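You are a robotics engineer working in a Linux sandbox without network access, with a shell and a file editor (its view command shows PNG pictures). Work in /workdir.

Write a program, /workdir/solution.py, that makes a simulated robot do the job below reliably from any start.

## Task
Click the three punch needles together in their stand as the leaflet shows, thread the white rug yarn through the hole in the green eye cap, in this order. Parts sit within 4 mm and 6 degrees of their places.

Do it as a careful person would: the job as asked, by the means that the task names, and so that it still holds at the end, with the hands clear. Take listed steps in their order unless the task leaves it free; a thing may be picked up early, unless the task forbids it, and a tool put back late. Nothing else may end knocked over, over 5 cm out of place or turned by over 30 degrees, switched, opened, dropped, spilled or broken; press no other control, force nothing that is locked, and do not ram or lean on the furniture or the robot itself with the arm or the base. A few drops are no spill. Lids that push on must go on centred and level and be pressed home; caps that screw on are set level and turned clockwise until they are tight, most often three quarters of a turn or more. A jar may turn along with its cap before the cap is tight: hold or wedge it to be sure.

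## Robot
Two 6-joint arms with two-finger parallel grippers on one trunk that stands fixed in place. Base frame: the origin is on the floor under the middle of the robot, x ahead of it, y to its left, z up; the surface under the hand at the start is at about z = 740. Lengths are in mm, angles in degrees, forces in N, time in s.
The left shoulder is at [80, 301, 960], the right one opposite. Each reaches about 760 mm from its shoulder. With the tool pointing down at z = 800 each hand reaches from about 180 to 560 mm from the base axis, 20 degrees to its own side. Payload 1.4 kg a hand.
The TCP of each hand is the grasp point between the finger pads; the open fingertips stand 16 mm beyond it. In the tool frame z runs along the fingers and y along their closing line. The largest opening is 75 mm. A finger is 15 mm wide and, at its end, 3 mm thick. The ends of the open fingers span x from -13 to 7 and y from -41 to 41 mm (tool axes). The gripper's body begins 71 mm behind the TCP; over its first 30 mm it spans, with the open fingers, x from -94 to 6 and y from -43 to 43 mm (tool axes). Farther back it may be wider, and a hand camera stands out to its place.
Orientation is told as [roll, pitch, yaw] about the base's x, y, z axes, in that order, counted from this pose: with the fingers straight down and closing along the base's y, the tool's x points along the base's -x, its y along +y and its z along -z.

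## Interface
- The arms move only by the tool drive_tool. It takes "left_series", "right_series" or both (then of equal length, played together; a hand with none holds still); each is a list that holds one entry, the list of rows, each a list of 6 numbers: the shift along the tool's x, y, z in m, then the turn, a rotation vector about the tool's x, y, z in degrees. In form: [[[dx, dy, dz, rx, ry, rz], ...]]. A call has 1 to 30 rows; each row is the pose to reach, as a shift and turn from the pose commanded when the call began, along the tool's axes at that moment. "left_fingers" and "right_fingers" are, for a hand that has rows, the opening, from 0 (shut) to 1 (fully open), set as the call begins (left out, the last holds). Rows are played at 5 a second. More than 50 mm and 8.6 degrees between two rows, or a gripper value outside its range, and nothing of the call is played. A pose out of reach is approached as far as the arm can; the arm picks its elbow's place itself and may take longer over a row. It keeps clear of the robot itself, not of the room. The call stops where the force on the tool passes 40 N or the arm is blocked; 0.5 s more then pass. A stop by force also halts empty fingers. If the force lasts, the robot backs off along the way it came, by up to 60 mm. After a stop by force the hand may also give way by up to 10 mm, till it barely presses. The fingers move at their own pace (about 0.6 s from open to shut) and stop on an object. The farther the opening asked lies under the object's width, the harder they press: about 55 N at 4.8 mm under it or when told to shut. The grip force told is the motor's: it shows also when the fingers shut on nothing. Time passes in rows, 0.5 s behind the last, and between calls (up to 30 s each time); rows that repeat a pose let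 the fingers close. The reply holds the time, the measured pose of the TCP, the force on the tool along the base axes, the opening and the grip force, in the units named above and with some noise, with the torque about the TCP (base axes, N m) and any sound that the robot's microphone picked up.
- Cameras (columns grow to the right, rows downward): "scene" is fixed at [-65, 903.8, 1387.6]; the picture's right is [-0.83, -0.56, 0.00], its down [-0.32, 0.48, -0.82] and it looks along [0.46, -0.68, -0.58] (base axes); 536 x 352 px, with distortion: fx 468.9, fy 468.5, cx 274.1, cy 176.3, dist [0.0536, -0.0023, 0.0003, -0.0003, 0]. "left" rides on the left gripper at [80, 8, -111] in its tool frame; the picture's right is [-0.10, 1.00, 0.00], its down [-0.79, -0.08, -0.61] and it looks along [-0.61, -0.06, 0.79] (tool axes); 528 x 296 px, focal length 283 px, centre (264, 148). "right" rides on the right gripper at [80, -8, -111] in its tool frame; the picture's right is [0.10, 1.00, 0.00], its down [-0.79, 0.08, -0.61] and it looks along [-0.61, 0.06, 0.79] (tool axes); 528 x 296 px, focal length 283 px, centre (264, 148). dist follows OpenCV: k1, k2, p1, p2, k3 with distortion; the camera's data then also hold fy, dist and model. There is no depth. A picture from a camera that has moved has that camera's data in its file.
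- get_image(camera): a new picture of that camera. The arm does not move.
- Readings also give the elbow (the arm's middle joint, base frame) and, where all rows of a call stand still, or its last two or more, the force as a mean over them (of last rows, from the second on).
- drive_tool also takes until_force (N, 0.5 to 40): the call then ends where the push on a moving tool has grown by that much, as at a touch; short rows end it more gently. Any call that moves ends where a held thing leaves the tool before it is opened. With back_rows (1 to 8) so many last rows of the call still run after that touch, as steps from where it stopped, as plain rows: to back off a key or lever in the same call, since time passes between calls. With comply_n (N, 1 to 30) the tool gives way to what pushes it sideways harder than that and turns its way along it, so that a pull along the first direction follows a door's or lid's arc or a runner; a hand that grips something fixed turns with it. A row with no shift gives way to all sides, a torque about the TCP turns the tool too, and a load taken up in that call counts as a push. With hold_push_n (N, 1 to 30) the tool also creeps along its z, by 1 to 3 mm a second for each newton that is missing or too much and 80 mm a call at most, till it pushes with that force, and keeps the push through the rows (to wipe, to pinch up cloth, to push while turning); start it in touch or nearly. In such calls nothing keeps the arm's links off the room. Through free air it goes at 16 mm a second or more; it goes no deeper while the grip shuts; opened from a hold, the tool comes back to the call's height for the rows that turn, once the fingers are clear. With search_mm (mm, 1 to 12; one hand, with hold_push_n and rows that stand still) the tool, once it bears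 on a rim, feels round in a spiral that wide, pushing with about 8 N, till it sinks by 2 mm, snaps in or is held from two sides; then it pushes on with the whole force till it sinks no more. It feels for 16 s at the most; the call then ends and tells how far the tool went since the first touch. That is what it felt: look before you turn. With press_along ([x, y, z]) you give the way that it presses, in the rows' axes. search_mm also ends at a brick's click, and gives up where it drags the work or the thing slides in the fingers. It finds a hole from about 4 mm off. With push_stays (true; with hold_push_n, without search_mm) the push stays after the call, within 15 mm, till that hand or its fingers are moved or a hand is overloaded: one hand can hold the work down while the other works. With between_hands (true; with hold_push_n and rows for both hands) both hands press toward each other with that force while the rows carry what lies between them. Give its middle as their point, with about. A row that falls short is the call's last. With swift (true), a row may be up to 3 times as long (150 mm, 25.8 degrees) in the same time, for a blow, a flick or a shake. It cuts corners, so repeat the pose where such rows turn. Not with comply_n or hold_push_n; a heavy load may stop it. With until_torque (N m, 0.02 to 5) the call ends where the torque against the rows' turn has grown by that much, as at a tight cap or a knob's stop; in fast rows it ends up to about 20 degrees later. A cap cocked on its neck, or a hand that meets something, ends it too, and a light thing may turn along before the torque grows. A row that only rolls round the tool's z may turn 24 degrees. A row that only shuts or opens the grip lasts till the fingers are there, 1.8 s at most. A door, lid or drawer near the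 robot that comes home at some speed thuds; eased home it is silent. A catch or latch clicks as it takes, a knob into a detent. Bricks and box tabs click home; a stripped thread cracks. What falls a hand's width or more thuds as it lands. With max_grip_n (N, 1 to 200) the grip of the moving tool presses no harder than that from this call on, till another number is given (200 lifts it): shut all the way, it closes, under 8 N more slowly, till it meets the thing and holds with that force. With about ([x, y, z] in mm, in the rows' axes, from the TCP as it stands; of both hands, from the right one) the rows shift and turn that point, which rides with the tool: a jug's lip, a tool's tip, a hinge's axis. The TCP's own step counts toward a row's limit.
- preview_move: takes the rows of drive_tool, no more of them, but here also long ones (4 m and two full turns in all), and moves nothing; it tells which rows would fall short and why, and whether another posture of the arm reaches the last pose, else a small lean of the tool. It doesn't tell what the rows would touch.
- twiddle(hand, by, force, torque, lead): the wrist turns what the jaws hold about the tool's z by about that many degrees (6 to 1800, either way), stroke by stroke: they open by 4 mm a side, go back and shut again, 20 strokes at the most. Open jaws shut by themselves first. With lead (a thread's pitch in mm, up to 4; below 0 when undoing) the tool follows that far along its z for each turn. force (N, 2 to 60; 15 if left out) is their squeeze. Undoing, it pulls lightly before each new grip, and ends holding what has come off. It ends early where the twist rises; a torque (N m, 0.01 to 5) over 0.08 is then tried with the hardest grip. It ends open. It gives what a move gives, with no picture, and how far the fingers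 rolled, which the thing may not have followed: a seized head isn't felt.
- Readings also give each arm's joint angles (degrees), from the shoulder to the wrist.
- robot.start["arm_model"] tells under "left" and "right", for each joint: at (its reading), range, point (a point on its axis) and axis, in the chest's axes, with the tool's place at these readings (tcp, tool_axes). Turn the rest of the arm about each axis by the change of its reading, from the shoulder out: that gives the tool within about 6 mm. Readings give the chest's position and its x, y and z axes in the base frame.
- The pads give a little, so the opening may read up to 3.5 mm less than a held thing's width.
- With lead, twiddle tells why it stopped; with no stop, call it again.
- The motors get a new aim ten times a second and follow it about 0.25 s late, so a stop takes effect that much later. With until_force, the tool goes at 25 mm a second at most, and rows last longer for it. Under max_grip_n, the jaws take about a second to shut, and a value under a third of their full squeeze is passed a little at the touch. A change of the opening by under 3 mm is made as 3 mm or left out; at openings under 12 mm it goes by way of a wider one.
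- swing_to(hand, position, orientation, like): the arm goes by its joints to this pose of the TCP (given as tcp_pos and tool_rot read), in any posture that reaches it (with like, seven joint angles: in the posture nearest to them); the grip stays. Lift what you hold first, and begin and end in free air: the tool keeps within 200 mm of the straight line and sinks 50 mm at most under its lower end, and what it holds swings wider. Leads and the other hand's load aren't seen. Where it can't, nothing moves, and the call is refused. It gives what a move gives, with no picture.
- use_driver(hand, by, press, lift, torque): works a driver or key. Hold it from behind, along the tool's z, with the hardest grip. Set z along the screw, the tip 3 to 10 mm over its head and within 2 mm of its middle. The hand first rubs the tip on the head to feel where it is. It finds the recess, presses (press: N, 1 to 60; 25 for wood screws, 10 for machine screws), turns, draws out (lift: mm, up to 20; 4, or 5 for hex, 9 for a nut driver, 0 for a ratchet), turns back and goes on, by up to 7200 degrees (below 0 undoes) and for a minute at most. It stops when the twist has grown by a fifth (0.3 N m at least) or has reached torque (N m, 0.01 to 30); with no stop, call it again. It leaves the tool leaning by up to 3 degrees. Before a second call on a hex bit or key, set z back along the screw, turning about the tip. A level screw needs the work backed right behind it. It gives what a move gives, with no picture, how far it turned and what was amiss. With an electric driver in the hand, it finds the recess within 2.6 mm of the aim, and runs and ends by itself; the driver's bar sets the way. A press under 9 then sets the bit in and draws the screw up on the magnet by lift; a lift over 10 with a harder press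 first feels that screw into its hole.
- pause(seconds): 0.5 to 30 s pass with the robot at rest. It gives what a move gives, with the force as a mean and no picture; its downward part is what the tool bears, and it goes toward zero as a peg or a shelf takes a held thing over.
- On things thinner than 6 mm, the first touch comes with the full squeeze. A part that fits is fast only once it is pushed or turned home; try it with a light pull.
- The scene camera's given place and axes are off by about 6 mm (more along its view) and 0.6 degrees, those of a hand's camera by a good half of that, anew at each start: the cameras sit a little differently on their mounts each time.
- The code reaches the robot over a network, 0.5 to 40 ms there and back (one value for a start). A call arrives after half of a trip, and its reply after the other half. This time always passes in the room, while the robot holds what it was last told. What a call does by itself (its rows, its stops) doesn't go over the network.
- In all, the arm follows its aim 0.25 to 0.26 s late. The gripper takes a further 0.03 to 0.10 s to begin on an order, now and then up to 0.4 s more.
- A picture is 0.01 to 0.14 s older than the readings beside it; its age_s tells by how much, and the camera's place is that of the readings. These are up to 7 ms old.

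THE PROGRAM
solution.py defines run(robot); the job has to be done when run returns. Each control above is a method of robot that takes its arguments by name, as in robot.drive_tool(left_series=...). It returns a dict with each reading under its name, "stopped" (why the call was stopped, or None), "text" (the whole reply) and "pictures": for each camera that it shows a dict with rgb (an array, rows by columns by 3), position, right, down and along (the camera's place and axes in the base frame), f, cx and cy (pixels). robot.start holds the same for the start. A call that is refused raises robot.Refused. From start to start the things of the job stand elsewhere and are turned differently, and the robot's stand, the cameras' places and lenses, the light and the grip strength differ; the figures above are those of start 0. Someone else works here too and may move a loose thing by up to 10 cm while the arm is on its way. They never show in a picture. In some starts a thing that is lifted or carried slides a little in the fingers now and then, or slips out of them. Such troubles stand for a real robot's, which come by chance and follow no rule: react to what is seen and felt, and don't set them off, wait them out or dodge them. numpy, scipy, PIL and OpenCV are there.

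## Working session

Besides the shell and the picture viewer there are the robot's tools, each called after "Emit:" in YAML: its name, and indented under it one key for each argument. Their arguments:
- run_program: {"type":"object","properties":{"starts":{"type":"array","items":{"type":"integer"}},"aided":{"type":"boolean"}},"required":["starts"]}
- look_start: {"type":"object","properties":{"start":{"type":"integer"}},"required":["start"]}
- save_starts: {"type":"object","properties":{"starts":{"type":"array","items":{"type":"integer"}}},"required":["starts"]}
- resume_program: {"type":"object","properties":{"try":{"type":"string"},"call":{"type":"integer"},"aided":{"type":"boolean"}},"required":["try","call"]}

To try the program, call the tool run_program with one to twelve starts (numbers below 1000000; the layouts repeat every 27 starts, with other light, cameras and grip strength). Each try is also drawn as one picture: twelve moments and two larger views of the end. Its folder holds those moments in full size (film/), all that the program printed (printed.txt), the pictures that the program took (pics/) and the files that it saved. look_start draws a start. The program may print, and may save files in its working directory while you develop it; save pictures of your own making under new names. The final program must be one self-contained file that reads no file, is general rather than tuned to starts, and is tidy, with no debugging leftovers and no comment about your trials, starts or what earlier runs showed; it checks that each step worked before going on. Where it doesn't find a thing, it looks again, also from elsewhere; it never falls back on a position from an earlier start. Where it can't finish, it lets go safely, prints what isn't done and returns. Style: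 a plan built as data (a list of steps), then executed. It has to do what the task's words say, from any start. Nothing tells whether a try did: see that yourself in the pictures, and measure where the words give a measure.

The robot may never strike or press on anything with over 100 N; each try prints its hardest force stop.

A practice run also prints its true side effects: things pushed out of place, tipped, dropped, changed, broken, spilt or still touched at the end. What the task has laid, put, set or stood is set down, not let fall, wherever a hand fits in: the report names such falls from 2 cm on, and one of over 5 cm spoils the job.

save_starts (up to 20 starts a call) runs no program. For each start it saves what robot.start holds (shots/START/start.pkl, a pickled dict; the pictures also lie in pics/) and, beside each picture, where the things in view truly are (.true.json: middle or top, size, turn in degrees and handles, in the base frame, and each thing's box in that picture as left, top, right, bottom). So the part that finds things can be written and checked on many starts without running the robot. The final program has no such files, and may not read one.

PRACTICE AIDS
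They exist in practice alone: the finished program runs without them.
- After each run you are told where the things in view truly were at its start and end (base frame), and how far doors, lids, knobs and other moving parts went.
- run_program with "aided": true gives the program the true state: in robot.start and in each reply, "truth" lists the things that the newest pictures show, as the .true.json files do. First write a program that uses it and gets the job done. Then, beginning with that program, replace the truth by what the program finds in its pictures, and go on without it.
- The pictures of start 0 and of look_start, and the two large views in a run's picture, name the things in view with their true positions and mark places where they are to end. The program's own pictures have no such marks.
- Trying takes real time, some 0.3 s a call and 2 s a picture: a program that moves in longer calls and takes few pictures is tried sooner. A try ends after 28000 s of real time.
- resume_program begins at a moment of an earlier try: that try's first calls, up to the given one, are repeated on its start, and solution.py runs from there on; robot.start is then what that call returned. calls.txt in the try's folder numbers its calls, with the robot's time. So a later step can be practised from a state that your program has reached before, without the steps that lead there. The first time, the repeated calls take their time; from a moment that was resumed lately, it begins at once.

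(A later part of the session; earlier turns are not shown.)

View /workdir/v/m.png

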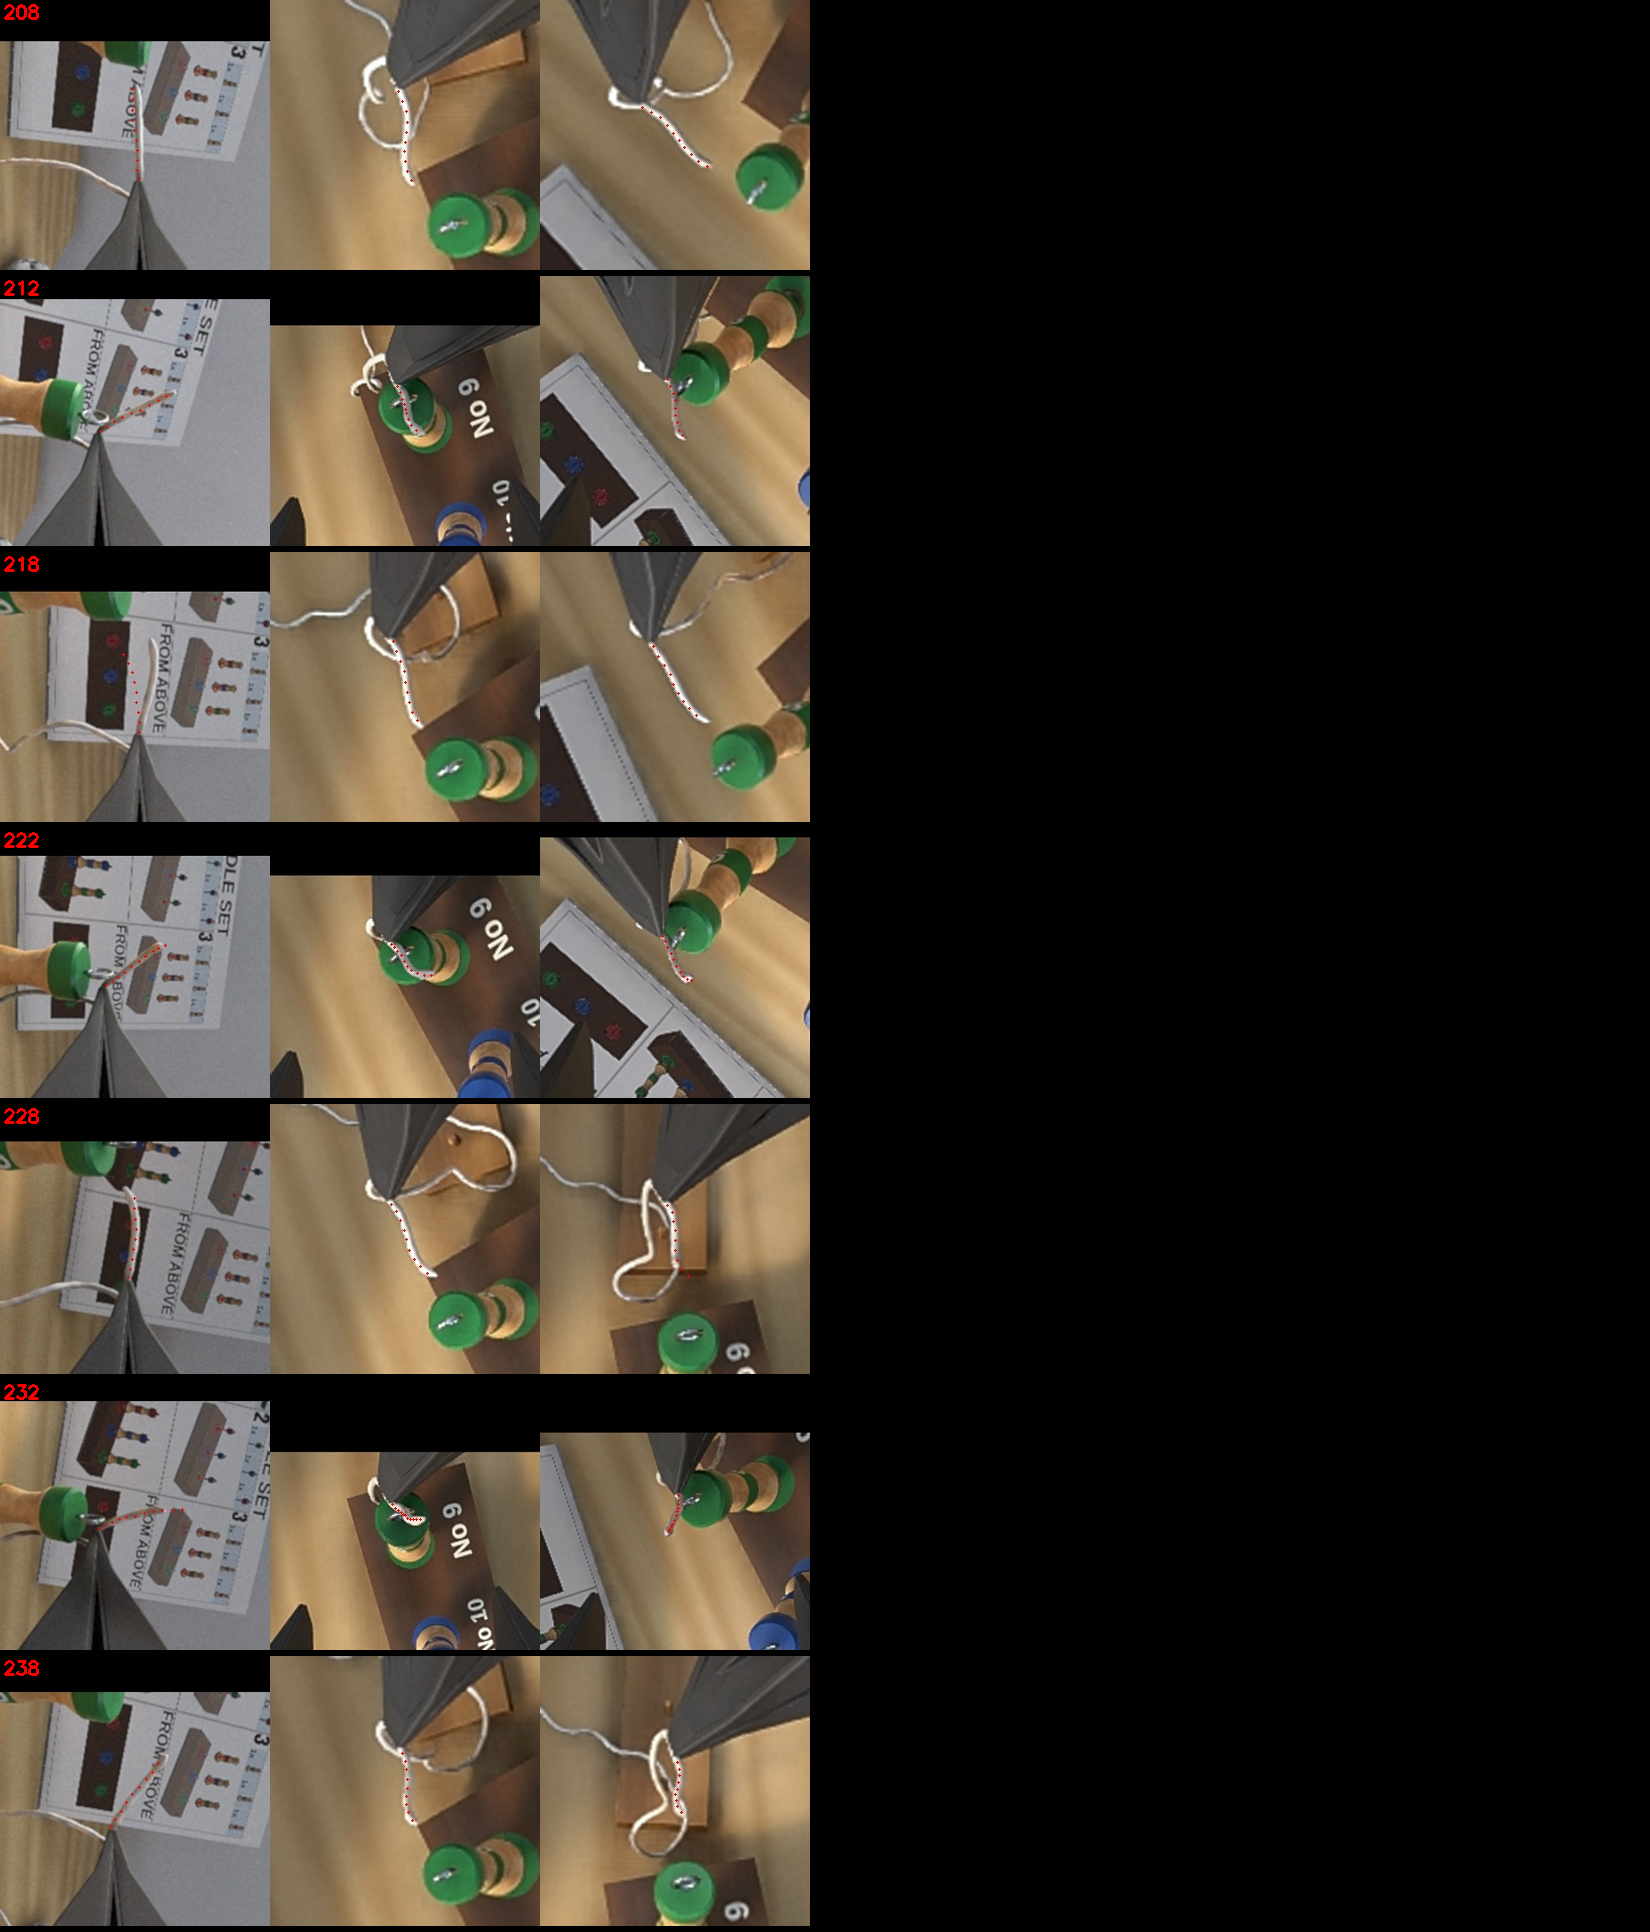

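```bash
cd /workdir; wc -l src/*; cat src/pc*.py
```

```text
    14 src/p0_head.py
   215 src/p1_geom.py
   125 src/p2_room.py
   328 src/p3_sight.py
    91 src/p4_things.py
   132 src/p5_belief.py
   189 src/p6_arm.py
   310 src/p7_cell.py
   150 src/p8_a_furniture.py
   365 src/p8_survey.py
   259 src/p9_grasps.py
   376 src/pa_steps.py
   279 src/pb_yarn.py
   457 src/pc_thread.py
   143 src/pd_plan.py
  3433 total
# ---------------------------------------------------------------- taking the yarn off the table

YARN_OUT, YARN_OPENING = 38.0, 14.0  # how much of its end stands out before the fingers, and their opening round it
SQUARE, ASKEW = np.array([30, 24, 10]), np.array([42, 34, 11])  # limits to the angles of a pinch: for threading, for moving the yarn


def frame_toward(way):
    """The attitude of a tool that points down with its x along a direction."""
    return frame_along(way)[..., [2, 0, 1]] * [1, -1, -1]


def offering(attitudes, point, spot):
    """Tool poses that bring a point of the tool to a spot."""
    return pose(attitudes, spot - spin(attitudes, point))


def pinching(spots, ways, angles=np.zeros(3)):
    """Tool poses with the fingertips on the table at spots and with x along directions, but for some angles."""
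    attitudes = frame_toward(ways) @ about(2, angles[..., 0]) @ about(1, angles[..., 1]) @ about(0, angles[..., 2])
    rise, bank = attitudes[..., 2, :1], attitudes[..., 2, 1:2]
    toward_low_corner = np.clip(20 * rise, -5, 5)
    lift = 0.5 + 7 * np.abs(rise) - toward_low_corner * rise + (YARN_OPENING / 2 + 3) * np.abs(bank)
    return offering(attitudes, FINGER_TIP.mean(0) - toward_low_corner * [1, 0, 0], spots * [1, 1, 0] + (TABLE + lift) * UP)


def yarn_root(pitch):
    """In the tool frame, where pinched yarn leaves the fingers, with x along it and z up from the table."""
    return inverse(pinching(np.zeros(3), heading(0), np.array([0, pitch, 0]))) @ at(8, 0, YARN_LEVEL)


STRAIGHT_END = carry(yarn_root(0), np.arange(0, YARN_OUT, YARN_STEP)[:, None] * [1, 0, 0])


@dataclass
class Pinch:
    """A way to pinch the yarn off the table."""
    hand: str
    out: float  # how far from its end
    side: int  # the end then stands out on this side of the tool's x
    angles: np.ndarray  # the tool's turn from the yarn's direction, its pitch and its roll
    score: float
    leash: float = 0.0  # so far from the skein it may be carried
    tail: float = 0.0  # about so much yarn then hangs from the fingers


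def pinch_at(line, out, side, angles):
    front, back = point_along(line, [out, out + 14])
    return pinching((front + back) / 2, side * (front - back), angles)


def pinch_ease(cell, hand, tools):
    return np.minimum(ease(cell, hand, from_above(shifted(tools, 3.5 * UP)), YARN_OPENING, cell.shapes()) / 0.6, 1)


def plan_pinch(cell, hand, out, side, limits):
    """The best way for a hand to pinch the yarn at a place, as squarely as its reach allows."""
    angles = cell.rng.uniform(-1, 1, (300, 3)) * limits * np.minimum(np.linspace(0, 2, 300), 1)[:, None]
    scores = pinch_ease(cell, hand, pinch_at(cell.yarn, out, side, angles)) / (1 + norm(angles / [40, 18, 11]) ** 2)
    own, spots = point_along(cell.yarn, out + np.arange(-9.0, 24, 2)), cell.yarn_map.spots(0.5)
    strays = np.sum((norm(spots - own[8]) < 10) & (norm(spots[:, None] - own).min(-1) > 4.5))
    return Pinch(hand, out, side, angles[scores.argmax()], scores.max() / (1 + (strays / 2) ** 2))


def level_end(cell, picture):
    """The yarn from the fingers to its tip, in the tool frame, as if it stood out level."""
    root = yarn_root(cell.pinch.angles[1])
    place, directions = cell.arms[cell.yarn_hand].tool @ root, np.arange(-80.0, 81, 5)
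    shown = plain_evidence(picture, pos(place))

    def value(points):
        return shown(carry(place, points))

    direction = directions[value(heading(directions)[:, None] * np.arange(2.0, 11)[:, None]).mean(-1).argmax()]
    return carry(root, follow_strand(value, np.zeros(3), direction, YARN_STEP, LONGEST_RUN))


def held_end(cell, pictures, expected):
    """The yarn from the fingers to its tip, in the tool frame, from several pictures."""
    tool = cell.arms[cell.yarn_hand].tool
    root = tool @ yarn_root(cell.pinch.angles[1])
    value = agreement(cell, pictures, carry(root, [15, 0, 0]))
    starts, off = patch(pos(root), rot(root)[:, 0], 3)
    return carry(inverse(tool), trace_yarn(value, starts, 0.15 * off**2, rot(root)[:, 0], 60, expected))


def pinch_yarn(cell, pinch):
    """Pinch the yarn off the table; tells whether it has come along."""
    hand, arm, tips = pinch.hand, cell.arms[pinch.hand], FINGER_TIP.mean(0)

    def target(height):
        return shifted(pinch_at(cell.yarn, pinch.out, pinch.side, pinch.angles), height * UP)

    cell.park(OTHER[hand])
    arm.set_fingers(YARN_OPENING)
    cell.go(hand, arm.joints_for(target(35)))
    cell.yarn = realign(cell.look(hand), cell.yarn, pinch.out)
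    arm.slide(target(7))
    arm.settle(target(6), tips, 1.2)
    arm.hold_still(3)
    free = arm.force[2]
    for height in (3, 1, -0.5, -2, -3.5, -5, -6.5, -8, -10):
        arm.creep(target(height), tips, rows=3)
        arm.hold_still(3)
        if height < 0 and arm.force[2] > max(4.5, free + 2):
            break
    arm.set_fingers(0)
    arm.hold_still(2)
    cell.yarn_hand, cell.pinch, cell.held = hand, pinch, STRAIGHT_END
    arm.slide(target(HOVER))
    first = level_end(cell, cell.look(hand))
    arm.slide(max((arm.tool @ at(0, side, -10) for side in (-15, 15)),
                  key=lambda tool: np.nan_to_num(cell.room(hand, arm.joints_for(tool), cell.obstacles(hand)), nan=-99)))
    cell.held = min(first, level_end(cell, cell.look(hand)), key=len)  # what lies behind it cannot prolong it twice
    if length_of(cell.held) < 7:
        arm.slide(target(8))
        arm.bumps.append(arm.tool)
        cell.yarn_hand = None
        let_go(cell, hand, YARN_OPENING)
    return cell.yarn_hand is not None


def lay_yarn(cell):
    """Lay the held yarn down where its end can be taken for the eye.

    A short end is drawn forward to straighten what follows it; a long one is let down tip first.
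    """
    hand, skein, pinch = cell.yarn_hand, pos(cell.furniture["skein"][0].place), cell.pinch
    arm, spots, extra = cell.arms[hand], free_spots(cell, 4000, 55), max(pinch.tail, length_of(cell.held)) - YARN_OUT
    ways = heading(bearing(spots - skein) + cell.rng.uniform(-65, 65, len(spots)))
    places = pinching(spots - max(extra, 0) * ways, pinch.side * ways, pinch.angles * [0, 1, 0])
    starts = shifted(places, 8 * UP + (extra * (ways + UP) if extra > 20 else -50 * ways))
    feeds = {other: plan_feed(cell, other, STRAIGHT_END)[0] for other in HANDS}
    scores = np.max([both(pinch_ease(cell, other, pinching(spots, ways)), feeds[other]) for other in HANDS], 0) + 0.02
    scores = np.minimum(scores, np.minimum(pinch_ease(cell, hand, places), pinch_ease(cell, hand, starts)))
    reach, travel = norm(pos(starts) - skein), (pos(starts) - pos(arm.tool)) * [1, 1, 0]
    scores *= (2 + np.sum(unit(travel) * ways, -1)) / (1 + (reach / pinch.leash) ** 10 + (150 / reach) ** 3 + norm(travel) / 1000)
    if not scores.any():
        raise Trouble("there is no place to lay the yarn")
    best = scores.argmax()
    cell.go(hand, arm.joints_for(shifted(starts[best], HOVER * UP)), 20.0)
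    arm.slide(starts[best], shifted(places[best], 4 * UP))
    cell.yarn = spots[best] * [1, 1, 0] + YARN_LEVEL * UP + np.arange(YARN_OUT, -40, -4)[:, None] * ways[best]
    cell.yarn_hand, cell.yarn_fold = None, carry(places[best], FINGER_TIP.mean(0))
    let_go(cell, hand, YARN_OPENING)
    back_off(cell, hand)


def fit_to_feed(held):
    return 0.6 * YARN_OUT < length_of(held) < 1.23 * YARN_OUT and norm(held[-1] - held[0]) > 0.75 * length_of(held)


def pinch_to_feed(cell, feeds, wanted):
    """The best pinch near the end for a hand that can go on to the eye with it, if that is as easy as wanted."""
    outs = np.unique(np.minimum(YARN_OUT + np.array([-5, 0, 5]), length_of(cell.yarn) - 10))
    pinch = max((plan_pinch(cell, hand, out, 1, SQUARE) for hand in HANDS for out in outs),
                key=lambda way: both(way.score, feeds[way.hand]) / (1 + abs(way.out - YARN_OUT) / 25))
    return pinch if pinch.out > 0.75 * YARN_OUT and both(pinch.score, feeds[pinch.hand]) > wanted else None


def pinch_to_move(cell):
    """The best pinch for moving the yarn to a better place, if there is any."""
    outs = np.unique(np.minimum([YARN_OUT, 55, 75, 110, 160, 220], length_of(cell.yarn) - 10))
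    pinch = max((plan_pinch(cell, *way, ASKEW) for way in itertools.product(HANDS, outs, (1, -1))),
                key=lambda way: min(way.score, 0.6) / (way.out + 30))
    return pinch if pinch.score > 0 else None


def take_yarn(cell):
    """Take the yarn near its end with a hand that can bring it to the eye, if need be by way of a better place.

    Where its end cannot be found or reached, its outermost part is moved.
    """
    if cell.yarn_hand or cell.threaded is not None:
        return
    feeds = {hand: plan_feed(cell, hand, STRAIGHT_END)[0] for hand in HANDS}
    for relays_left in (3, 2, 1, 0):
        with cell.supposing([LOOSE_YARN]):
            free = find_yarn(cell)
        direct = free and pinch_to_feed(cell, feeds, min(EASY_ENOUGH, 0.4 * max(feeds.values())) if relays_left else 0)
        pinch = direct or free and pinch_to_move(cell)
        if not pinch:
            cell.yarn, free = cell.yarn_map.outermost(cell), False
            if not (pinch := pinch_to_move(cell)):
                break
        lies = norm(point_along(cell.yarn, pinch.out) - pos(cell.furniture["skein"][0].place))
        pinch.leash, pinch.tail = max(lies + 30, 0.7 * free * (YARN_LENGTH - pinch.out)), pinch.out if free else 140
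        if pinch_yarn(cell, pinch):
            cell.yarn, cell.yarn_map = None, YarnMap(cell)
            if direct and fit_to_feed(cell.held):
                return
            lay_yarn(cell)
    raise Trouble("the end of the yarn cannot be taken")


# ---------------------------------------------------------------- threading the eye

YARN_PAD = np.array([-2.0, 0, 10])  # where the fingers take an end that stands free
STAND_OFF = 20.0  # the held end is looked at so far before the eye
RETREAT = at(-3, 0, -27)  # the way in which opened fingers leave the yarn
ENOUGH_THROUGH, WANTED_THROUGH = 54.0, 115.0  # a shorter end may be pulled back by the weight of the rest


def eye_of(cell):
    """The middle of the eye, with x along its hole."""
    return cell.place(EYED) @ at(z=EYE_CENTRE)


def eye_shapes(cell, thickness=2.0):
    return [cell.shape(EYED), Box(eye_of(cell), np.array([thickness, 2 * EYE_RADIUS + 2, 2 * EYE_RADIUS + 2]))]


def scatter_about(rng, frames, limits, count):
    """Random attitudes, turned from frames about their z, y and x in turn by at most the limits."""
    z, y, x = (rng.uniform(-1, 1, (count, 3)) * limits).T
    return frames @ about(2, z) @ about(1, y) @ about(0, x)


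def slant_of(attitudes, held, way):
    """How far the tip of a held end and the whole of it point off a direction."""
    tip, whole = (angle_between(spin(attitudes, held[-1] - held[k]), way) for k in (-5, 0))
    return np.hypot(0.8 * tip, 0.6 * whole)


def beyond_eye(cell, tool, held):
    """The part of a held end that has passed the eye."""
    line = carry(tool, held)
    return line[norm(line - pos(eye_of(cell))).argmin():]


def plan_take(cell, hand, far, count=4000):
    """The score and the tool pose of the best way to pinch an end that has come through the eye."""
    spots, rng = cell.rng.integers(3, min(len(far) - 1, 18), count), cell.rng
    along = unit(far[spots + 1] - far[spots - 2])
    attitudes = scatter_about(rng, scatter_about(rng, frame_toward(along), (0, 0, 100), count), (30, 65, 0), count)
    tools = offering(attitudes @ about(2, rng.choice([0, 180], count)), YARN_PAD, far[spots])
    stations = np.array([tools @ at(z=-30), tools, shifted(tools, 15 * unit(far[4] - far[0]))])
    scores = ease(cell, hand, stations, YARN_OPENING, cell.shapes([EYED, "yarn end"]), eye_shapes(cell, 6.0))
    scores *= np.minimum(1, (len(far) - 1 - spots) * YARN_STEP / 9) * (1 - np.abs(np.sum(attitudes[..., 1] * along, -1)))
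    return scores.max(), tools[scores.argmax()]


def plan_hand_over(cell, feeder, tool, held, count=4000):
    """The same while the feeding hand still holds the yarn."""
    places = (tool, tool @ RETREAT)
    with cell.supposing([shape for T in places for shape in arm_shapes(feeder, cell.arms[feeder].joints_for(T), T, 8)]):
        return plan_take(cell, OTHER[feeder], beyond_eye(cell, tool, held), count)


def plan_feed(cell, hand, held):
    """The score, direction and attitude of the best way to push an end, held as given, into the eye.

    Yarn that comes from the side of its skein turns the needle least, and the other hand should have room to take it.
    """
    eye, offers = eye_of(cell), [(0, None, None)]
    from_skein = unit((pos(eye) - pos(cell.furniture["skein"][0].place)) * [1, 1, 0])
    for way in (rot(eye)[:, 0], -rot(eye)[:, 0]):
        attitudes = scatter_about(cell.rng, frame_toward(way), (45, 40, 125), 6000)
        attitudes = attitudes[slant_of(attitudes, held, way) < 35]
        inside = offering(attitudes, held[2], pos(eye))
        stations = np.array([offering(attitudes, held[-1], pos(eye) - STAND_OFF * way), inside, inside @ RETREAT])
        scores = ease(cell, hand, stations, 3.0, cell.shapes([EYED]), eye_shapes(cell)) * (0.65 + 0.35 * way @ from_skein)
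        scores *= np.minimum(1 - attitudes[:, 2, 2] / 1.3, 1) / (1 + (slant_of(attitudes, held, way) / 20) ** 2)
        for side in (-1, 1):
            for k in np.argsort(-scores * (side * attitudes[..., 2] @ np.cross(UP, way) > 0))[:1]:
                if 0.5 * max(offer[0] for offer in offers) < scores[k]:
                    taking = plan_hand_over(cell, hand, inside[k], held, 1500)[0]
                    offers.append((scores[k] * min(0.55 + 1.5 * taking, 1), way, attitudes[k]))
    return max(offers, key=lambda offer: offer[0])


def push_in(cell, attitude, way):
    """Creep with the held end into the eye; a step at the ring that goes astray is taken again."""
    arm, eye, depth = cell.arms[cell.yarn_hand], pos(eye_of(cell)), -2.5

    def station(depth):
        point = point_along(cell.held[::-1], depth)
        return offering(attitude, point, eye + min(depth, 0) * way + np.clip(depth / 10 - 1, 0, 1.5) * UP), point

    arm.slide(station(-7)[0], pace=4)
    for _ in range(10):
        arm.settle(*station(depth), 1.1, LAX)
        arm.creep(*station(depth + 5), LAX, 2)
        depth += 5 * (norm(np.cross(arm.miss(*station(depth + 5))[:3], way)) < 2)
        if depth > 5:
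            break
    for depth in np.linspace(depth, length_of(cell.held[3:]), 4)[1:]:
        arm.settle(*station(depth), 2.2, (STRICT + LAX) / 2)


def feed_yarn(cell):
    """Push the held end into the eye as far as the fingers can go."""
    if cell.threaded is not None:
        return
    hand = cell.yarn_hand
    arm, watcher, way, attitude, length = cell.arms[hand], OTHER[hand], None, None, length_of(cell.held)

    def target(point, before):
        return offering(attitude, point, pos(eye_of(cell)) - before * way)

    def measure(spots):
        """The held end as it is now, and whether the eye is where it is believed to be."""
        inside = target(cell.held[2], 0)
        keep_off, pictures = arm_shapes(hand, arm.joints_for(inside), inside, 0), [cell.look(hand)]
        for count in (2, 1, 1):
            pictures = watch(cell, carry(arm.tool, spots), way, (watcher,), pictures, count, keep_off)
            if abs(length_of(line := held_end(cell, pictures, length)) - length) < 7:
                break
        return line, sum(EYED in picture.found for picture in pictures) > 2 * sum(EYED in picture.missed for picture in pictures)

    for attempt in range(6):
        if way is None or slant_of(attitude, cell.held, way) > 35:
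            _, way, attitude = plan_feed(cell, hand, cell.held)
            if way is None:
                break
            cell.park(watcher)
            cell.go(hand, arm.joints_for(shifted(target(cell.held[-1], STAND_OFF), 15 * UP)), 20.0)
        cell.look(hand)
        arm.slide(target(cell.held[-1], STAND_OFF))
        held, _ = measure(cell.held[[2, len(cell.held) // 2, -1]])
        if not fit_to_feed(held):
            if attempt >= 2:
                break
            way = None
            continue
        cell.held = held
        if slant_of(attitude, held, way) > 35:
            continue
        push_in(cell, attitude, way)
        seen, steady = measure(held[[4, len(held) // 2, -1]])
        ahead = carry(inverse(pose(frame_toward(way), pos(eye_of(cell)))), carry(arm.tool, seen))
        if steady and ahead[-1, 0] > 0.4 * length_of(held) and norm(ahead - [3, 0, 0]).min() < 5:
            cell.threaded, cell.held = way, seen
            return
        arm.slide(target(held[-1], STAND_OFF), pace=5)
        if not steady:
            cell.belief.loosen(EYED, (3, 3, 0, 2, 2, 0))
        way = None if read_eye(cell, EYED, (watcher,)) else way
    cell.park(watcher)
    lay_yarn(cell)
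    raise Trouble("the yarn does not go into the eye")


def leave_yarn(cell, hand):
    """Let go of the yarn near the eye and back away from it."""
    arm = cell.arms[hand]
    arm.set_fingers(8)
    if cell.yarn_hand == hand:
        cell.yarn_hand = None
    arm.slide(arm.tool @ RETREAT, pace=5)
    back_off(cell, hand)
    cell.park(hand)


def through_eye(cell, pictures):
    """The runs of yarn from the eye to its tip and toward its skein; None unless it passes through the hole."""
    eye = pos(eye_of(cell)) - 1.5 * UP
    value = agreement(cell, pictures, eye)
    starts = 1.5 * np.array([node for node in itertools.product(range(-2, 3), repeat=3) if np.dot(node, node) < 6])
    first = trace_yarn(value, eye + starts, 0.03 * norm(starts) ** 2, cell.threaded, 90)
    if len(first) < 6:
        return None
    runs = [first, trace_yarn(value, first[:1], np.zeros(1), first[0] - first[3], 30)]
    if len(runs[1]) < 6 or norm(runs[0][4] - runs[1][4]) < 13 or norm((runs[0][4] + runs[1][4]) / 2 - eye) > 5:
        return None
    runs.sort(key=lambda run: -unit(run[4] - run[0]) @ cell.threaded - 0.8 * (length_of(run) < 50))
    return runs if length_of(runs[1]) > 44 else None


def hanging_end(cell):
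    """The end of the yarn behind the eye, once no hand holds it; the arms keep off both runs from then on."""
    way, pictures = cell.threaded, []
    for across in (way, np.cross(UP, way), way):
        pictures += watch(cell, pos(eye_of(cell)) + np.array([[-10], [10], [25]]) * way, across, HANDS, [], 3)
        if runs := through_eye(cell, pictures[-3:]) or len(pictures) > 3 and through_eye(cell, pictures):
            for name, run in zip(("yarn end", "yarn"), runs):
                cell.furniture[name] = [Rod(start, end, 2) for start, end in zip(run[3::4], [*run[7::4], run[-1]])]
            return runs[0]
    if not any(EYED in picture.found for picture in pictures):
        check_place(cell, EYED)
    cell.threaded = None
    cell.furniture.update({"yarn end": [], "yarn": []})
    raise Trouble("the yarn is not in the eye")


def plan_pull(cell, hand, wanted):
    """The end pose of the best way for a pinching hand to draw the yarn on by a length, along the hole if it can."""
    count, rng, tool, eye = 2500, cell.rng, cell.arms[hand].tool, pos(eye_of(cell))
    aside, slope, share = rng.uniform(-70, 70, count), rng.uniform(-0.8, 0.2, count), rng.uniform(0.2, 1, count)
    pad, bend = carry(tool, YARN_PAD), rng.normal(size=(count, 3)) * 20
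    ends = eye + (norm(pad - eye) + share * wanted)[:, None] * unit(heading(bearing(cell.threaded) + aside) + slope[:, None] * UP)
    stations = [offering(turn(f * bend) @ rot(tool), YARN_PAD, pad + f * (ends - pad)) for f in (0.2, 0.45, 0.7, 1)]
    scores = ease(cell, hand, np.array([*stations, stations[-1] @ RETREAT]), 6.0,
                  cell.shapes([EYED, "yarn", "yarn end"]), eye_shapes(cell))
    scores *= share**2 / (1 + (aside / 40) ** 2 + (slope + 0.3) ** 2 + (norm(bend) / 100) ** 2)
    if not scores.any():
        raise Trouble("there is no room to draw the yarn on")
    return stations[-1][scores.argmax()]


def take_end(cell, hand, tool):
    """Pinch the end behind the eye with a hand at a pose."""
    arm, grasp = cell.arms[hand], inverse(eye_of(cell)) @ tool
    arm.set_fingers(YARN_OPENING)
    cell.go(hand, arm.joints_for(tool @ at(z=-30)))
    for short in (10, 0):
        cell.look(hand)
        arm.slide(eye_of(cell) @ grasp @ at(z=-short), pace=5)
    for farther in (0, 3.5):
        arm.settle(shifted(eye_of(cell) @ grasp, farther * cell.threaded), YARN_PAD, 1.2, LAX)
        arm.set_fingers(0)
        if arm.gap < 0.7:
            cell.yarn_hand = hand
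            return
        arm.set_fingers(YARN_OPENING)
    raise Trouble("the fingers catch the eye along with the yarn")


def pull_end(cell, hand, far):
    cell.arms[hand].slide(plan_pull(cell, hand, WANTED_THROUGH - length_of(far)), pace=5)
    leave_yarn(cell, hand)


def hand_over(cell):
    """Have the other hand take the end and draw it on before the feeding hand lets go, if there is room for both."""
    feeder = cell.yarn_hand
    tool = cell.arms[feeder].tool
    far = beyond_eye(cell, tool, cell.held)
    score, taking = plan_hand_over(cell, feeder, tool, cell.held)
    if score > 0.08:
        take_end(cell, OTHER[feeder], taking)
    leave_yarn(cell, feeder)
    if cell.yarn_hand:
        pull_end(cell, cell.yarn_hand, far)


def draw_yarn(cell):
    """Take the end behind the eye and draw it on until it hangs there by itself."""
    if cell.yarn_hand:
        hand_over(cell)
    for _ in range(4):
        far = hanging_end(cell)
        if length_of(far) > ENOUGH_THROUGH:
            return
        (score, tool), hand = max(((plan_take(cell, hand, far), hand) for hand in HANDS), key=lambda offer: offer[0][0])
        if score <= 0:
            square_eye(cell, EYED)
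            continue
        cell.park(OTHER[hand])
        take_end(cell, hand, tool)
        pull_end(cell, hand, far)
    raise Trouble("the yarn cannot be drawn far enough through the eye")


def check_yarn(cell):
    """See that the yarn still hangs in the eye."""
    if length_of(hanging_end(cell)) < 0.75 * ENOUGH_THROUGH:
        raise Trouble("the yarn has slid back")
```

```bash
cd /workdir; cat src/pb*.py
```

```text
# ---------------------------------------------------------------- finding the yarn

YARN_LEVEL = TABLE + 1.5
YARN_STEP = 2.0  # between the points of a run that is traced in space
LONGEST_RUN = 70.0
UNDECIDED = 0.28
YARN_LENGTH = 700.0  # from the skein to the free end
LOOSE_YARN = Box(at(500, 100, TABLE), np.array([900, 1400, 44]))  # its loops may stand up from the table


def strands(picture, width):
    """For each pixel, from 0 to 1, how much it looks like the middle of a pale line about so many pixels wide.

    Such a line may be lighter or darker than its ground. Two more channels hold its doubled angle.
    """
    rgb, reach, angles, contrasts = picture.rgb, int(1.6 * width + 2), np.arange(0, 180, 22.5), []
    shades = np.dstack([rgb.mean(-1), 1.3 * (rgb[..., 0] - rgb[..., 2]), 1.3 * (rgb[..., 1] - rgb[..., ::2].mean(-1))])
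    grid = np.stack(np.meshgrid(*[np.arange(-reach, reach + 1.0)] * 2), -1)
    for angle in angles:
        offsets = [grid @ about(2, angle)[:2, :2] - [0, side * (0.75 * width + 1)] for side in (-1, 0, 1)]
        kernels = [np.exp(-norm(offset / [0.85 * width + 0.7, 0.23 * width + 0.35]) ** 2) for offset in offsets]
        left, middle, right = (cv2.filter2D(shades, -1, kernel / kernel.sum()) for kernel in kernels)
        step, rise = right - left, middle - left
        between = np.clip(np.sum(rise * step, -1) / (np.sum(step**2, -1) + 1), 0, 1)
        contrasts.append(np.maximum(norm(rise - between[..., None] * step) - 0.07 * norm(step), 0))
    soft, contrasts = cv2.GaussianBlur(rgb, (0, 0), 0.2 * width), np.stack(contrasts, -1)
    bright = soft.max(-1)
    pale = np.clip((0.33 - (bright - soft.min(-1)) / (bright + 25)) / 0.14, 0, 1) * np.clip(bright / 40 - 1.7, 0, 1)
    line = contrasts.max(-1) * pale / (0.3 * bright + 90)
    crest = line / (cv2.dilate(line, np.ones((3, 3)), iterations=max(round(width / 3), 1)) + 0.005)
    channels = np.dstack([np.ones_like(line), unit(contrasts**2 @ heading(2 * angles)[:, :2])])
    return (channels * (np.clip(4.5 * line - 0.12, 0, 1) * crest)[..., None]).astype(np.float32)


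def follow_strand(value, start, direction, step, most=YARN_LENGTH, before=()):
    """Points along a line on the table, as far as value(points) shows it or until it joins itself or the points before it."""
    path, turns = [start], np.arange(-44.0, 45, 4)
    while len(path) * step < most:
        ways = heading(direction + turns)
        values = value(path[-1] + ways[:, None] * step * np.array([0.7, 1.2, 1.8, 2.5])[:, None])
        k = np.argmax(values.mean(-1) * (1 - (turns / 90) ** 2))
        if values[k].max() < 0.22:
            break
        path.append(path[-1] + step * ways[k])
        direction += turns[k]
        if len(path) > 12 and norm(np.array(path[-8:])[:, None] - [*before, *path[:-12]]).min(-1).max() < 0.8 * step:
            del path[-8:]
            break
    path = np.array(path)
    return path[:1 + max([0, *np.flatnonzero(value(path) > 0.22)])]


def strand_through(value, seed, step, origin):
    """The whole line that passes through a point; the half that sets out toward an origin is traced first."""
    directions = bearing(origin - seed) + np.arange(-90, 90, 10)
    probes = seed + heading(directions)[:, None] * step * np.linspace(-3, 3, 9)[:, None]
    direction = directions[value(probes).mean(-1).argmax()]
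    first = follow_strand(value, seed, direction, step)[:0:-1]
    return np.vstack([first, follow_strand(value, seed, direction + 180, step, before=first)])


def point_along(line, distance):
    lengths = np.concatenate([[0], np.cumsum(norm(np.diff(line, axis=0)))])
    return np.stack([np.interp(distance, lengths, column) for column in line.T], -1)


def length_of(line):
    return norm(np.diff(line, axis=0)).sum()


def plain_evidence(picture, spot):
    """A function that tells from 0 to 1 how well a picture shows yarn at points near a spot on the table."""
    image = strands(picture, 3 * picture.f[0] / norm(picture.local(spot)))
    return lambda points: lookup(image, picture.project(points))[..., 0] * picture.shows(points)


def realign(picture, line, distance):
    """A line on the table, shifted onto the yarn that a close picture shows round a distance along it."""
    shifts = np.array(list(itertools.product(range(-12, 13), range(-12, 13), [0])))
    stretch = point_along(line, distance + np.arange(-24, 25, 2.0))
    fits = plain_evidence(picture, stretch[12])(stretch + shifts[:, None]).mean(-1)
    return line + shifts[np.argmax(fits / (1 + norm(shifts) / 30) - 0.1 * shifts.any(-1))]


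@dataclass
class End:
    """A line of yarn on the table that may begin at its free end."""
    line: np.ndarray
    bare: float  # the share of open table round its beginning
    close: bool  # that has been seen from close by
    merit: float


class YarnMap:
    """What pictures show of the yarn on the table."""

    def __init__(self, cell, pictures=()):
        self.skein = cell.furniture["skein"][0].place
        self.sums = np.zeros(PLAN.shape[:2] + (4,), np.float32)  # of yarn, wood and closeness, and of their weights
        for picture in pictures:
            self.add(cell, picture)

    def solids(self, cell):
        skein = Rod(carry(self.skein, [-32, 0, 0]), carry(self.skein, [32, 0, 0]), 33)
        return [*map(cell.shape, cell.known()), skein, *cell.furniture["point block"], *cell.furniture["leaflet"]]

    def add(self, cell, picture, spot=None):
        """Take a picture in; a close one of a spot replaces what the others have shown round there."""
        width = 2.5 if spot is None else 3 * picture.f[0] / norm(picture.local(spot))
        line = cv2.dilate(strands(picture, width)[..., 0], np.ones((2 * int(width / 4) + 1,) * 2))
        layers = np.dstack([line, 1 - paleness(picture), np.full_like(line, spot is not None), np.ones_like(line)])
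        layers, weight = in_plan(picture, layers, YARN_LEVEL, self.solids(cell))
        if spot is not None:
            layers[norm(PLAN - spot[:2]) > 70, 2] = 0
            self.sums *= 1 - weight[..., None]
        self.sums += weight[..., None] ** 2 * layers

    def spots(self, least):
        """Where it shows yarn at least so well, the nearest to the skein first."""
        spots = plan_points(YARN_LEVEL)[self.layers()[..., 0] > least]
        return spots[np.argsort(norm(spots - pos(self.skein)))]

    def layers(self):
        """Yarn, wood and closeness; what has not been seen counts as half wood."""
        layers = (self.sums[..., :3] + np.float32([0, 0.001, 0])) / (self.sums[..., 3:] + 0.002)
        layers[..., 0] *= np.pad(ndimage.uniform_filter(layers[..., 1], 9)[1:-1, 1:-1] > 0.35, 1)
        layers[norm(PLAN - pos(self.skein)[:2]) > YARN_LENGTH, 0] = 0
        return layers

    def ends(self, cell):
        """Both ends of every line, the likeliest free end first."""
        layers, seeds, lines, ends = self.layers(), self.spots(0.45), [], []

        def shown(points):
            return lookup(layers, (points[..., :2] - PLAN_CORNER) / PLAN_STEP)

        while len(seeds):
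            found = strand_through(lambda points: shown(points)[..., 0], seeds[0], 3.0, pos(self.skein))
            seeds = seeds[1:][norm(seeds[1:, None] - found).min(-1) > 6]
            lines += [found, found[::-1]] * (len(found) > 11)
        for line in lines:
            fan = line[0] + heading(bearing(line[0] - line[3]) + np.arange(-60, 61, 10)) * np.arange(7.0, 24, 2)[:, None, None]
            yarn, wood, close = np.moveaxis(shown(fan), -1, 0)
            bare = np.mean(wood * (clearance(fan, 0, self.solids(cell) + cell.furniture["skein"]) > 3))
            bare *= cell.yarn_fold is None or norm(line[0] - cell.yarn_fold) > 20
            merit = bare**2 * (1 - 0.8 * yarn[:5].max()) * np.sqrt(np.sum(shown(line)[:200, 0] ** 2))
            ends.append(End(line, bare, close[:4].min() > 0.6, merit))
        return sorted(ends, key=lambda end: -end.merit)

    def outermost(self, cell):
        """The longest line, from where it is farthest from the skein."""
        line = max((end.line for end in self.ends(cell)), key=len, default=None)
        if line is None:
            raise Trouble("the yarn is not to be found")
        k = norm(line - pos(self.skein)).argmax()
        return max(line[k:], line[k::-1], key=len)


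def examine_ends(cell, line):
    """Look closely at the beginning of a line and then at other likely ends; gives the line of the first that lies free."""
    looked = []
    while line is not None and len(looked) < 6:
        looked.append(point_along(line, 10))
        cell.yarn_map.add(cell, cell.view(looked[-1], (0, 25)), looked[-1])
        ends = [end for end in cell.yarn_map.ends(cell) if end.bare > 0.3]
        ends = [end for end in ends if end.close and end.bare > 0.75 or not end.close and norm(looked - end.line[0]).min() > 25]
        line = ends[0].line if ends else None
        if ends and ends[0].close:
            return line
    return None


def find_yarn(cell):
    """Find the yarn's free end; tells whether that worked."""
    skein = pos(cell.furniture["skein"][0].place)
    near = pos(cell.place(EYED)) if cell.yarn is None else cell.yarn[0]
    between = norm(WORK_AREA - skein) + norm(WORK_AREA - near) < norm(skein - near) + 300
    cell.yarn = examine_ends(cell, cell.yarn)
    for points, count in ((WORK_AREA[between], 8), (WORK_AREA, 14)):
        if cell.yarn is None:
            cell.yarn_map = YarnMap(cell, search(cell, points, count))
            cell.yarn = examine_ends(cell, next((end.line for end in cell.yarn_map.ends(cell)), None))
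    return cell.yarn is not None


def sight_range(picture, shapes):
    """For every fourth pixel, how far it is to the first of some shapes."""
    rays = picture.ray(np.stack(np.meshgrid(*(np.arange(0, size + 4, 4) for size in picture.size)), -1))
    ranges = np.full(rays.shape[:-1], 40.0)
    for _ in range(24):
        ranges += np.maximum(clearance(pos(picture.place) + ranges[..., None] * rays, 0, shapes) - 1, 0)
    return ranges.astype(np.float32)


def yarn_evidence(cell, picture, spot):
    """A function that tells from 0 to 1 how well a picture shows yarn that runs through points near a spot along directions.

    Where they are hidden or lie before a pale ground, it is undecided.
    """
    scale, other = picture.f[0] / norm(picture.local(spot)), OTHER[picture.camera]
    pale = cv2.blur(paleness(picture) * np.clip((picture.rgb.min(-1) - 60) / 100, 0, 1), (5 * round(3 * scale) + 1,) * 2)
    image = np.dstack([strands(picture, 3 * scale), np.clip(pale - 0.4, 0, UNDECIDED)])
    shapes = arm_shapes(other, picture.postures[other], cell.belief.place(other, picture.postures), cell.arms[other].gap)
    ranges = sight_range(picture, shapes + [cell.shape(name) for name in cell.known() if name in PARTS])

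    def value(points, ways):
        pixels = picture.project(points)
        (line, cosine, sine, least), run = lookup(image, pixels).T, (picture.project(points + ways) - pixels) / scale
        doubled = heading(2 * bearing(run))
        line -= 0.6 * np.minimum(2 * norm(run), 1) * (line - doubled[:, 0] * cosine - doubled[:, 1] * sine)
        hidden = norm(points - pos(picture.place)) > lookup(ranges, pixels / 4) + 3
        return np.where(picture.shows(points), np.maximum(line, np.maximum(least, UNDECIDED * hidden)), UNDECIDED)

    return value


def agreement(cell, pictures, spot):
    """The evidence of several pictures together, in which one that denies the yarn weighs most."""
    evidence = [yarn_evidence(cell, picture, spot) for picture in pictures]
    return lambda points, ways: np.exp(np.mean([np.log(shown(points, ways) + 0.08) for shown in evidence], 0)) - 0.08


def cone(*rings):
    """Directions round z, for each ring (angle, count) so many at that angle, and their angles."""
    angles, turns = np.vstack([np.column_stack([np.full(count, angle), np.arange(count) * 360 / count]) for angle, count in rings]).T
    return (about(2, turns) @ about(0, angles))[..., 2], angles


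def trace_yarn(value, starts, penalties, way, spread, expected=0.0):
    """The likeliest run of the yarn from one of some starts to its tip, setting out within an angle of a direction.

    Up to its expected length, little evidence is enough.
    """
    bends, angles = cone((0, 1), (9, 6), (24, 6))
    ways, off = cone(*((angle, 1 + angle // 3) for angle in range(0, spread + 1, 15)))
    paths, ways = np.repeat(starts, len(ways), 0)[:, None], np.tile(spin(frame_along(way), ways), (len(starts), 1))
    totals = -(penalties[:, None] + (off / 70) ** 2).ravel()
    best, dips = (totals.max(), paths[totals.argmax()]), np.zeros(len(totals))
    parents, costs = np.arange(len(totals)), 0
    while len(parents) and (length := paths.shape[1] * YARN_STEP) <= (1.25 * expected or LONGEST_RUN):
        tips = paths[parents, -1] + YARN_STEP * ways
        gains = YARN_STEP * (value(tips, ways) - np.interp(length - expected, [-5, 1, 9], [0.17, 0.43, 0.43 + 0.15 * (expected > 0)])) - costs
        totals, dips = totals[parents] + gains, np.maximum(dips[parents] - gains, 0)
        order = np.argsort(-totals)[:4000]
        order = order[(dips[order] < 3) & (norm(paths[parents[order], :-4] - tips[order, None]) > 8).all(-1)]
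        keep = order[np.sort(np.unique(np.round(np.hstack([tips / 0.9, ways / 0.3])[order]), True, axis=0)[1])[:600]]
        paths, totals, dips = np.hstack([paths[parents[keep]], tips[keep, None]]), totals[keep], dips[keep]
        best = max([best, *zip(totals[:1], paths[:1])], key=lambda offer: offer[0])
        ways = np.einsum("nij,bj->nbi", frame_along(ways[keep]), bends).reshape(-1, 3)
        parents, costs = np.repeat(np.arange(len(keep)), len(bends)), np.tile((angles / 45) ** 2, len(keep))
    return best[1]


def patch(centre, way, reach):
    """Points of a disc square to a direction, and how far each is from its centre."""
    across = np.array(list(itertools.product(np.arange(-reach, reach + 0.1), np.arange(-reach, reach + 0.1), [0])))
    across = across[norm(across) <= reach]
    return centre + spin(frame_along(way), across), norm(across)


def watch(cell, spots, way, hands, pictures, count, keep_off=()):
    """Add pictures that show some spots along a direction from different sides, with nothing pale behind them."""
    pale, target, pictures = cell.furniture["leaflet"] + cell.furniture["skein"], spots.mean(0), list(pictures)
    screens = [cell.shape(name) for name in cell.known() if name in PARTS and name != EYED]
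    screens += [shape for hand in HANDS if hand not in hands for shape in cell.arm_shapes(hand)]

    def rate(sights):
        behind = target + sights[:, None] * np.arange(0.0, 330, 10)[:, None]
        before = spots[:, None, None] - sights[:, None] * np.geomspace(3, 200, 20)[:, None]
        worth = np.clip(clearance(behind, 0, pale, 25).min(-1) / 25, 0.1, 1) * (1 - (sights @ way) ** 2) ** 2
        worth *= np.clip(clearance(before, 0, screens, 3).min(-1) / 3, 0.03, 1).mean(0) ** 3
        for picture in pictures:
            normal = unit(np.cross(target - pos(picture.place), way))
            worth *= np.clip(np.abs(sights @ normal), 0.1, 0.85) ** (2 / len(pictures))
        return worth

    for _ in range(count):
        pictures.append(cell.view(target, (0, 70), hands, rate, keep_off))
    return pictures
```

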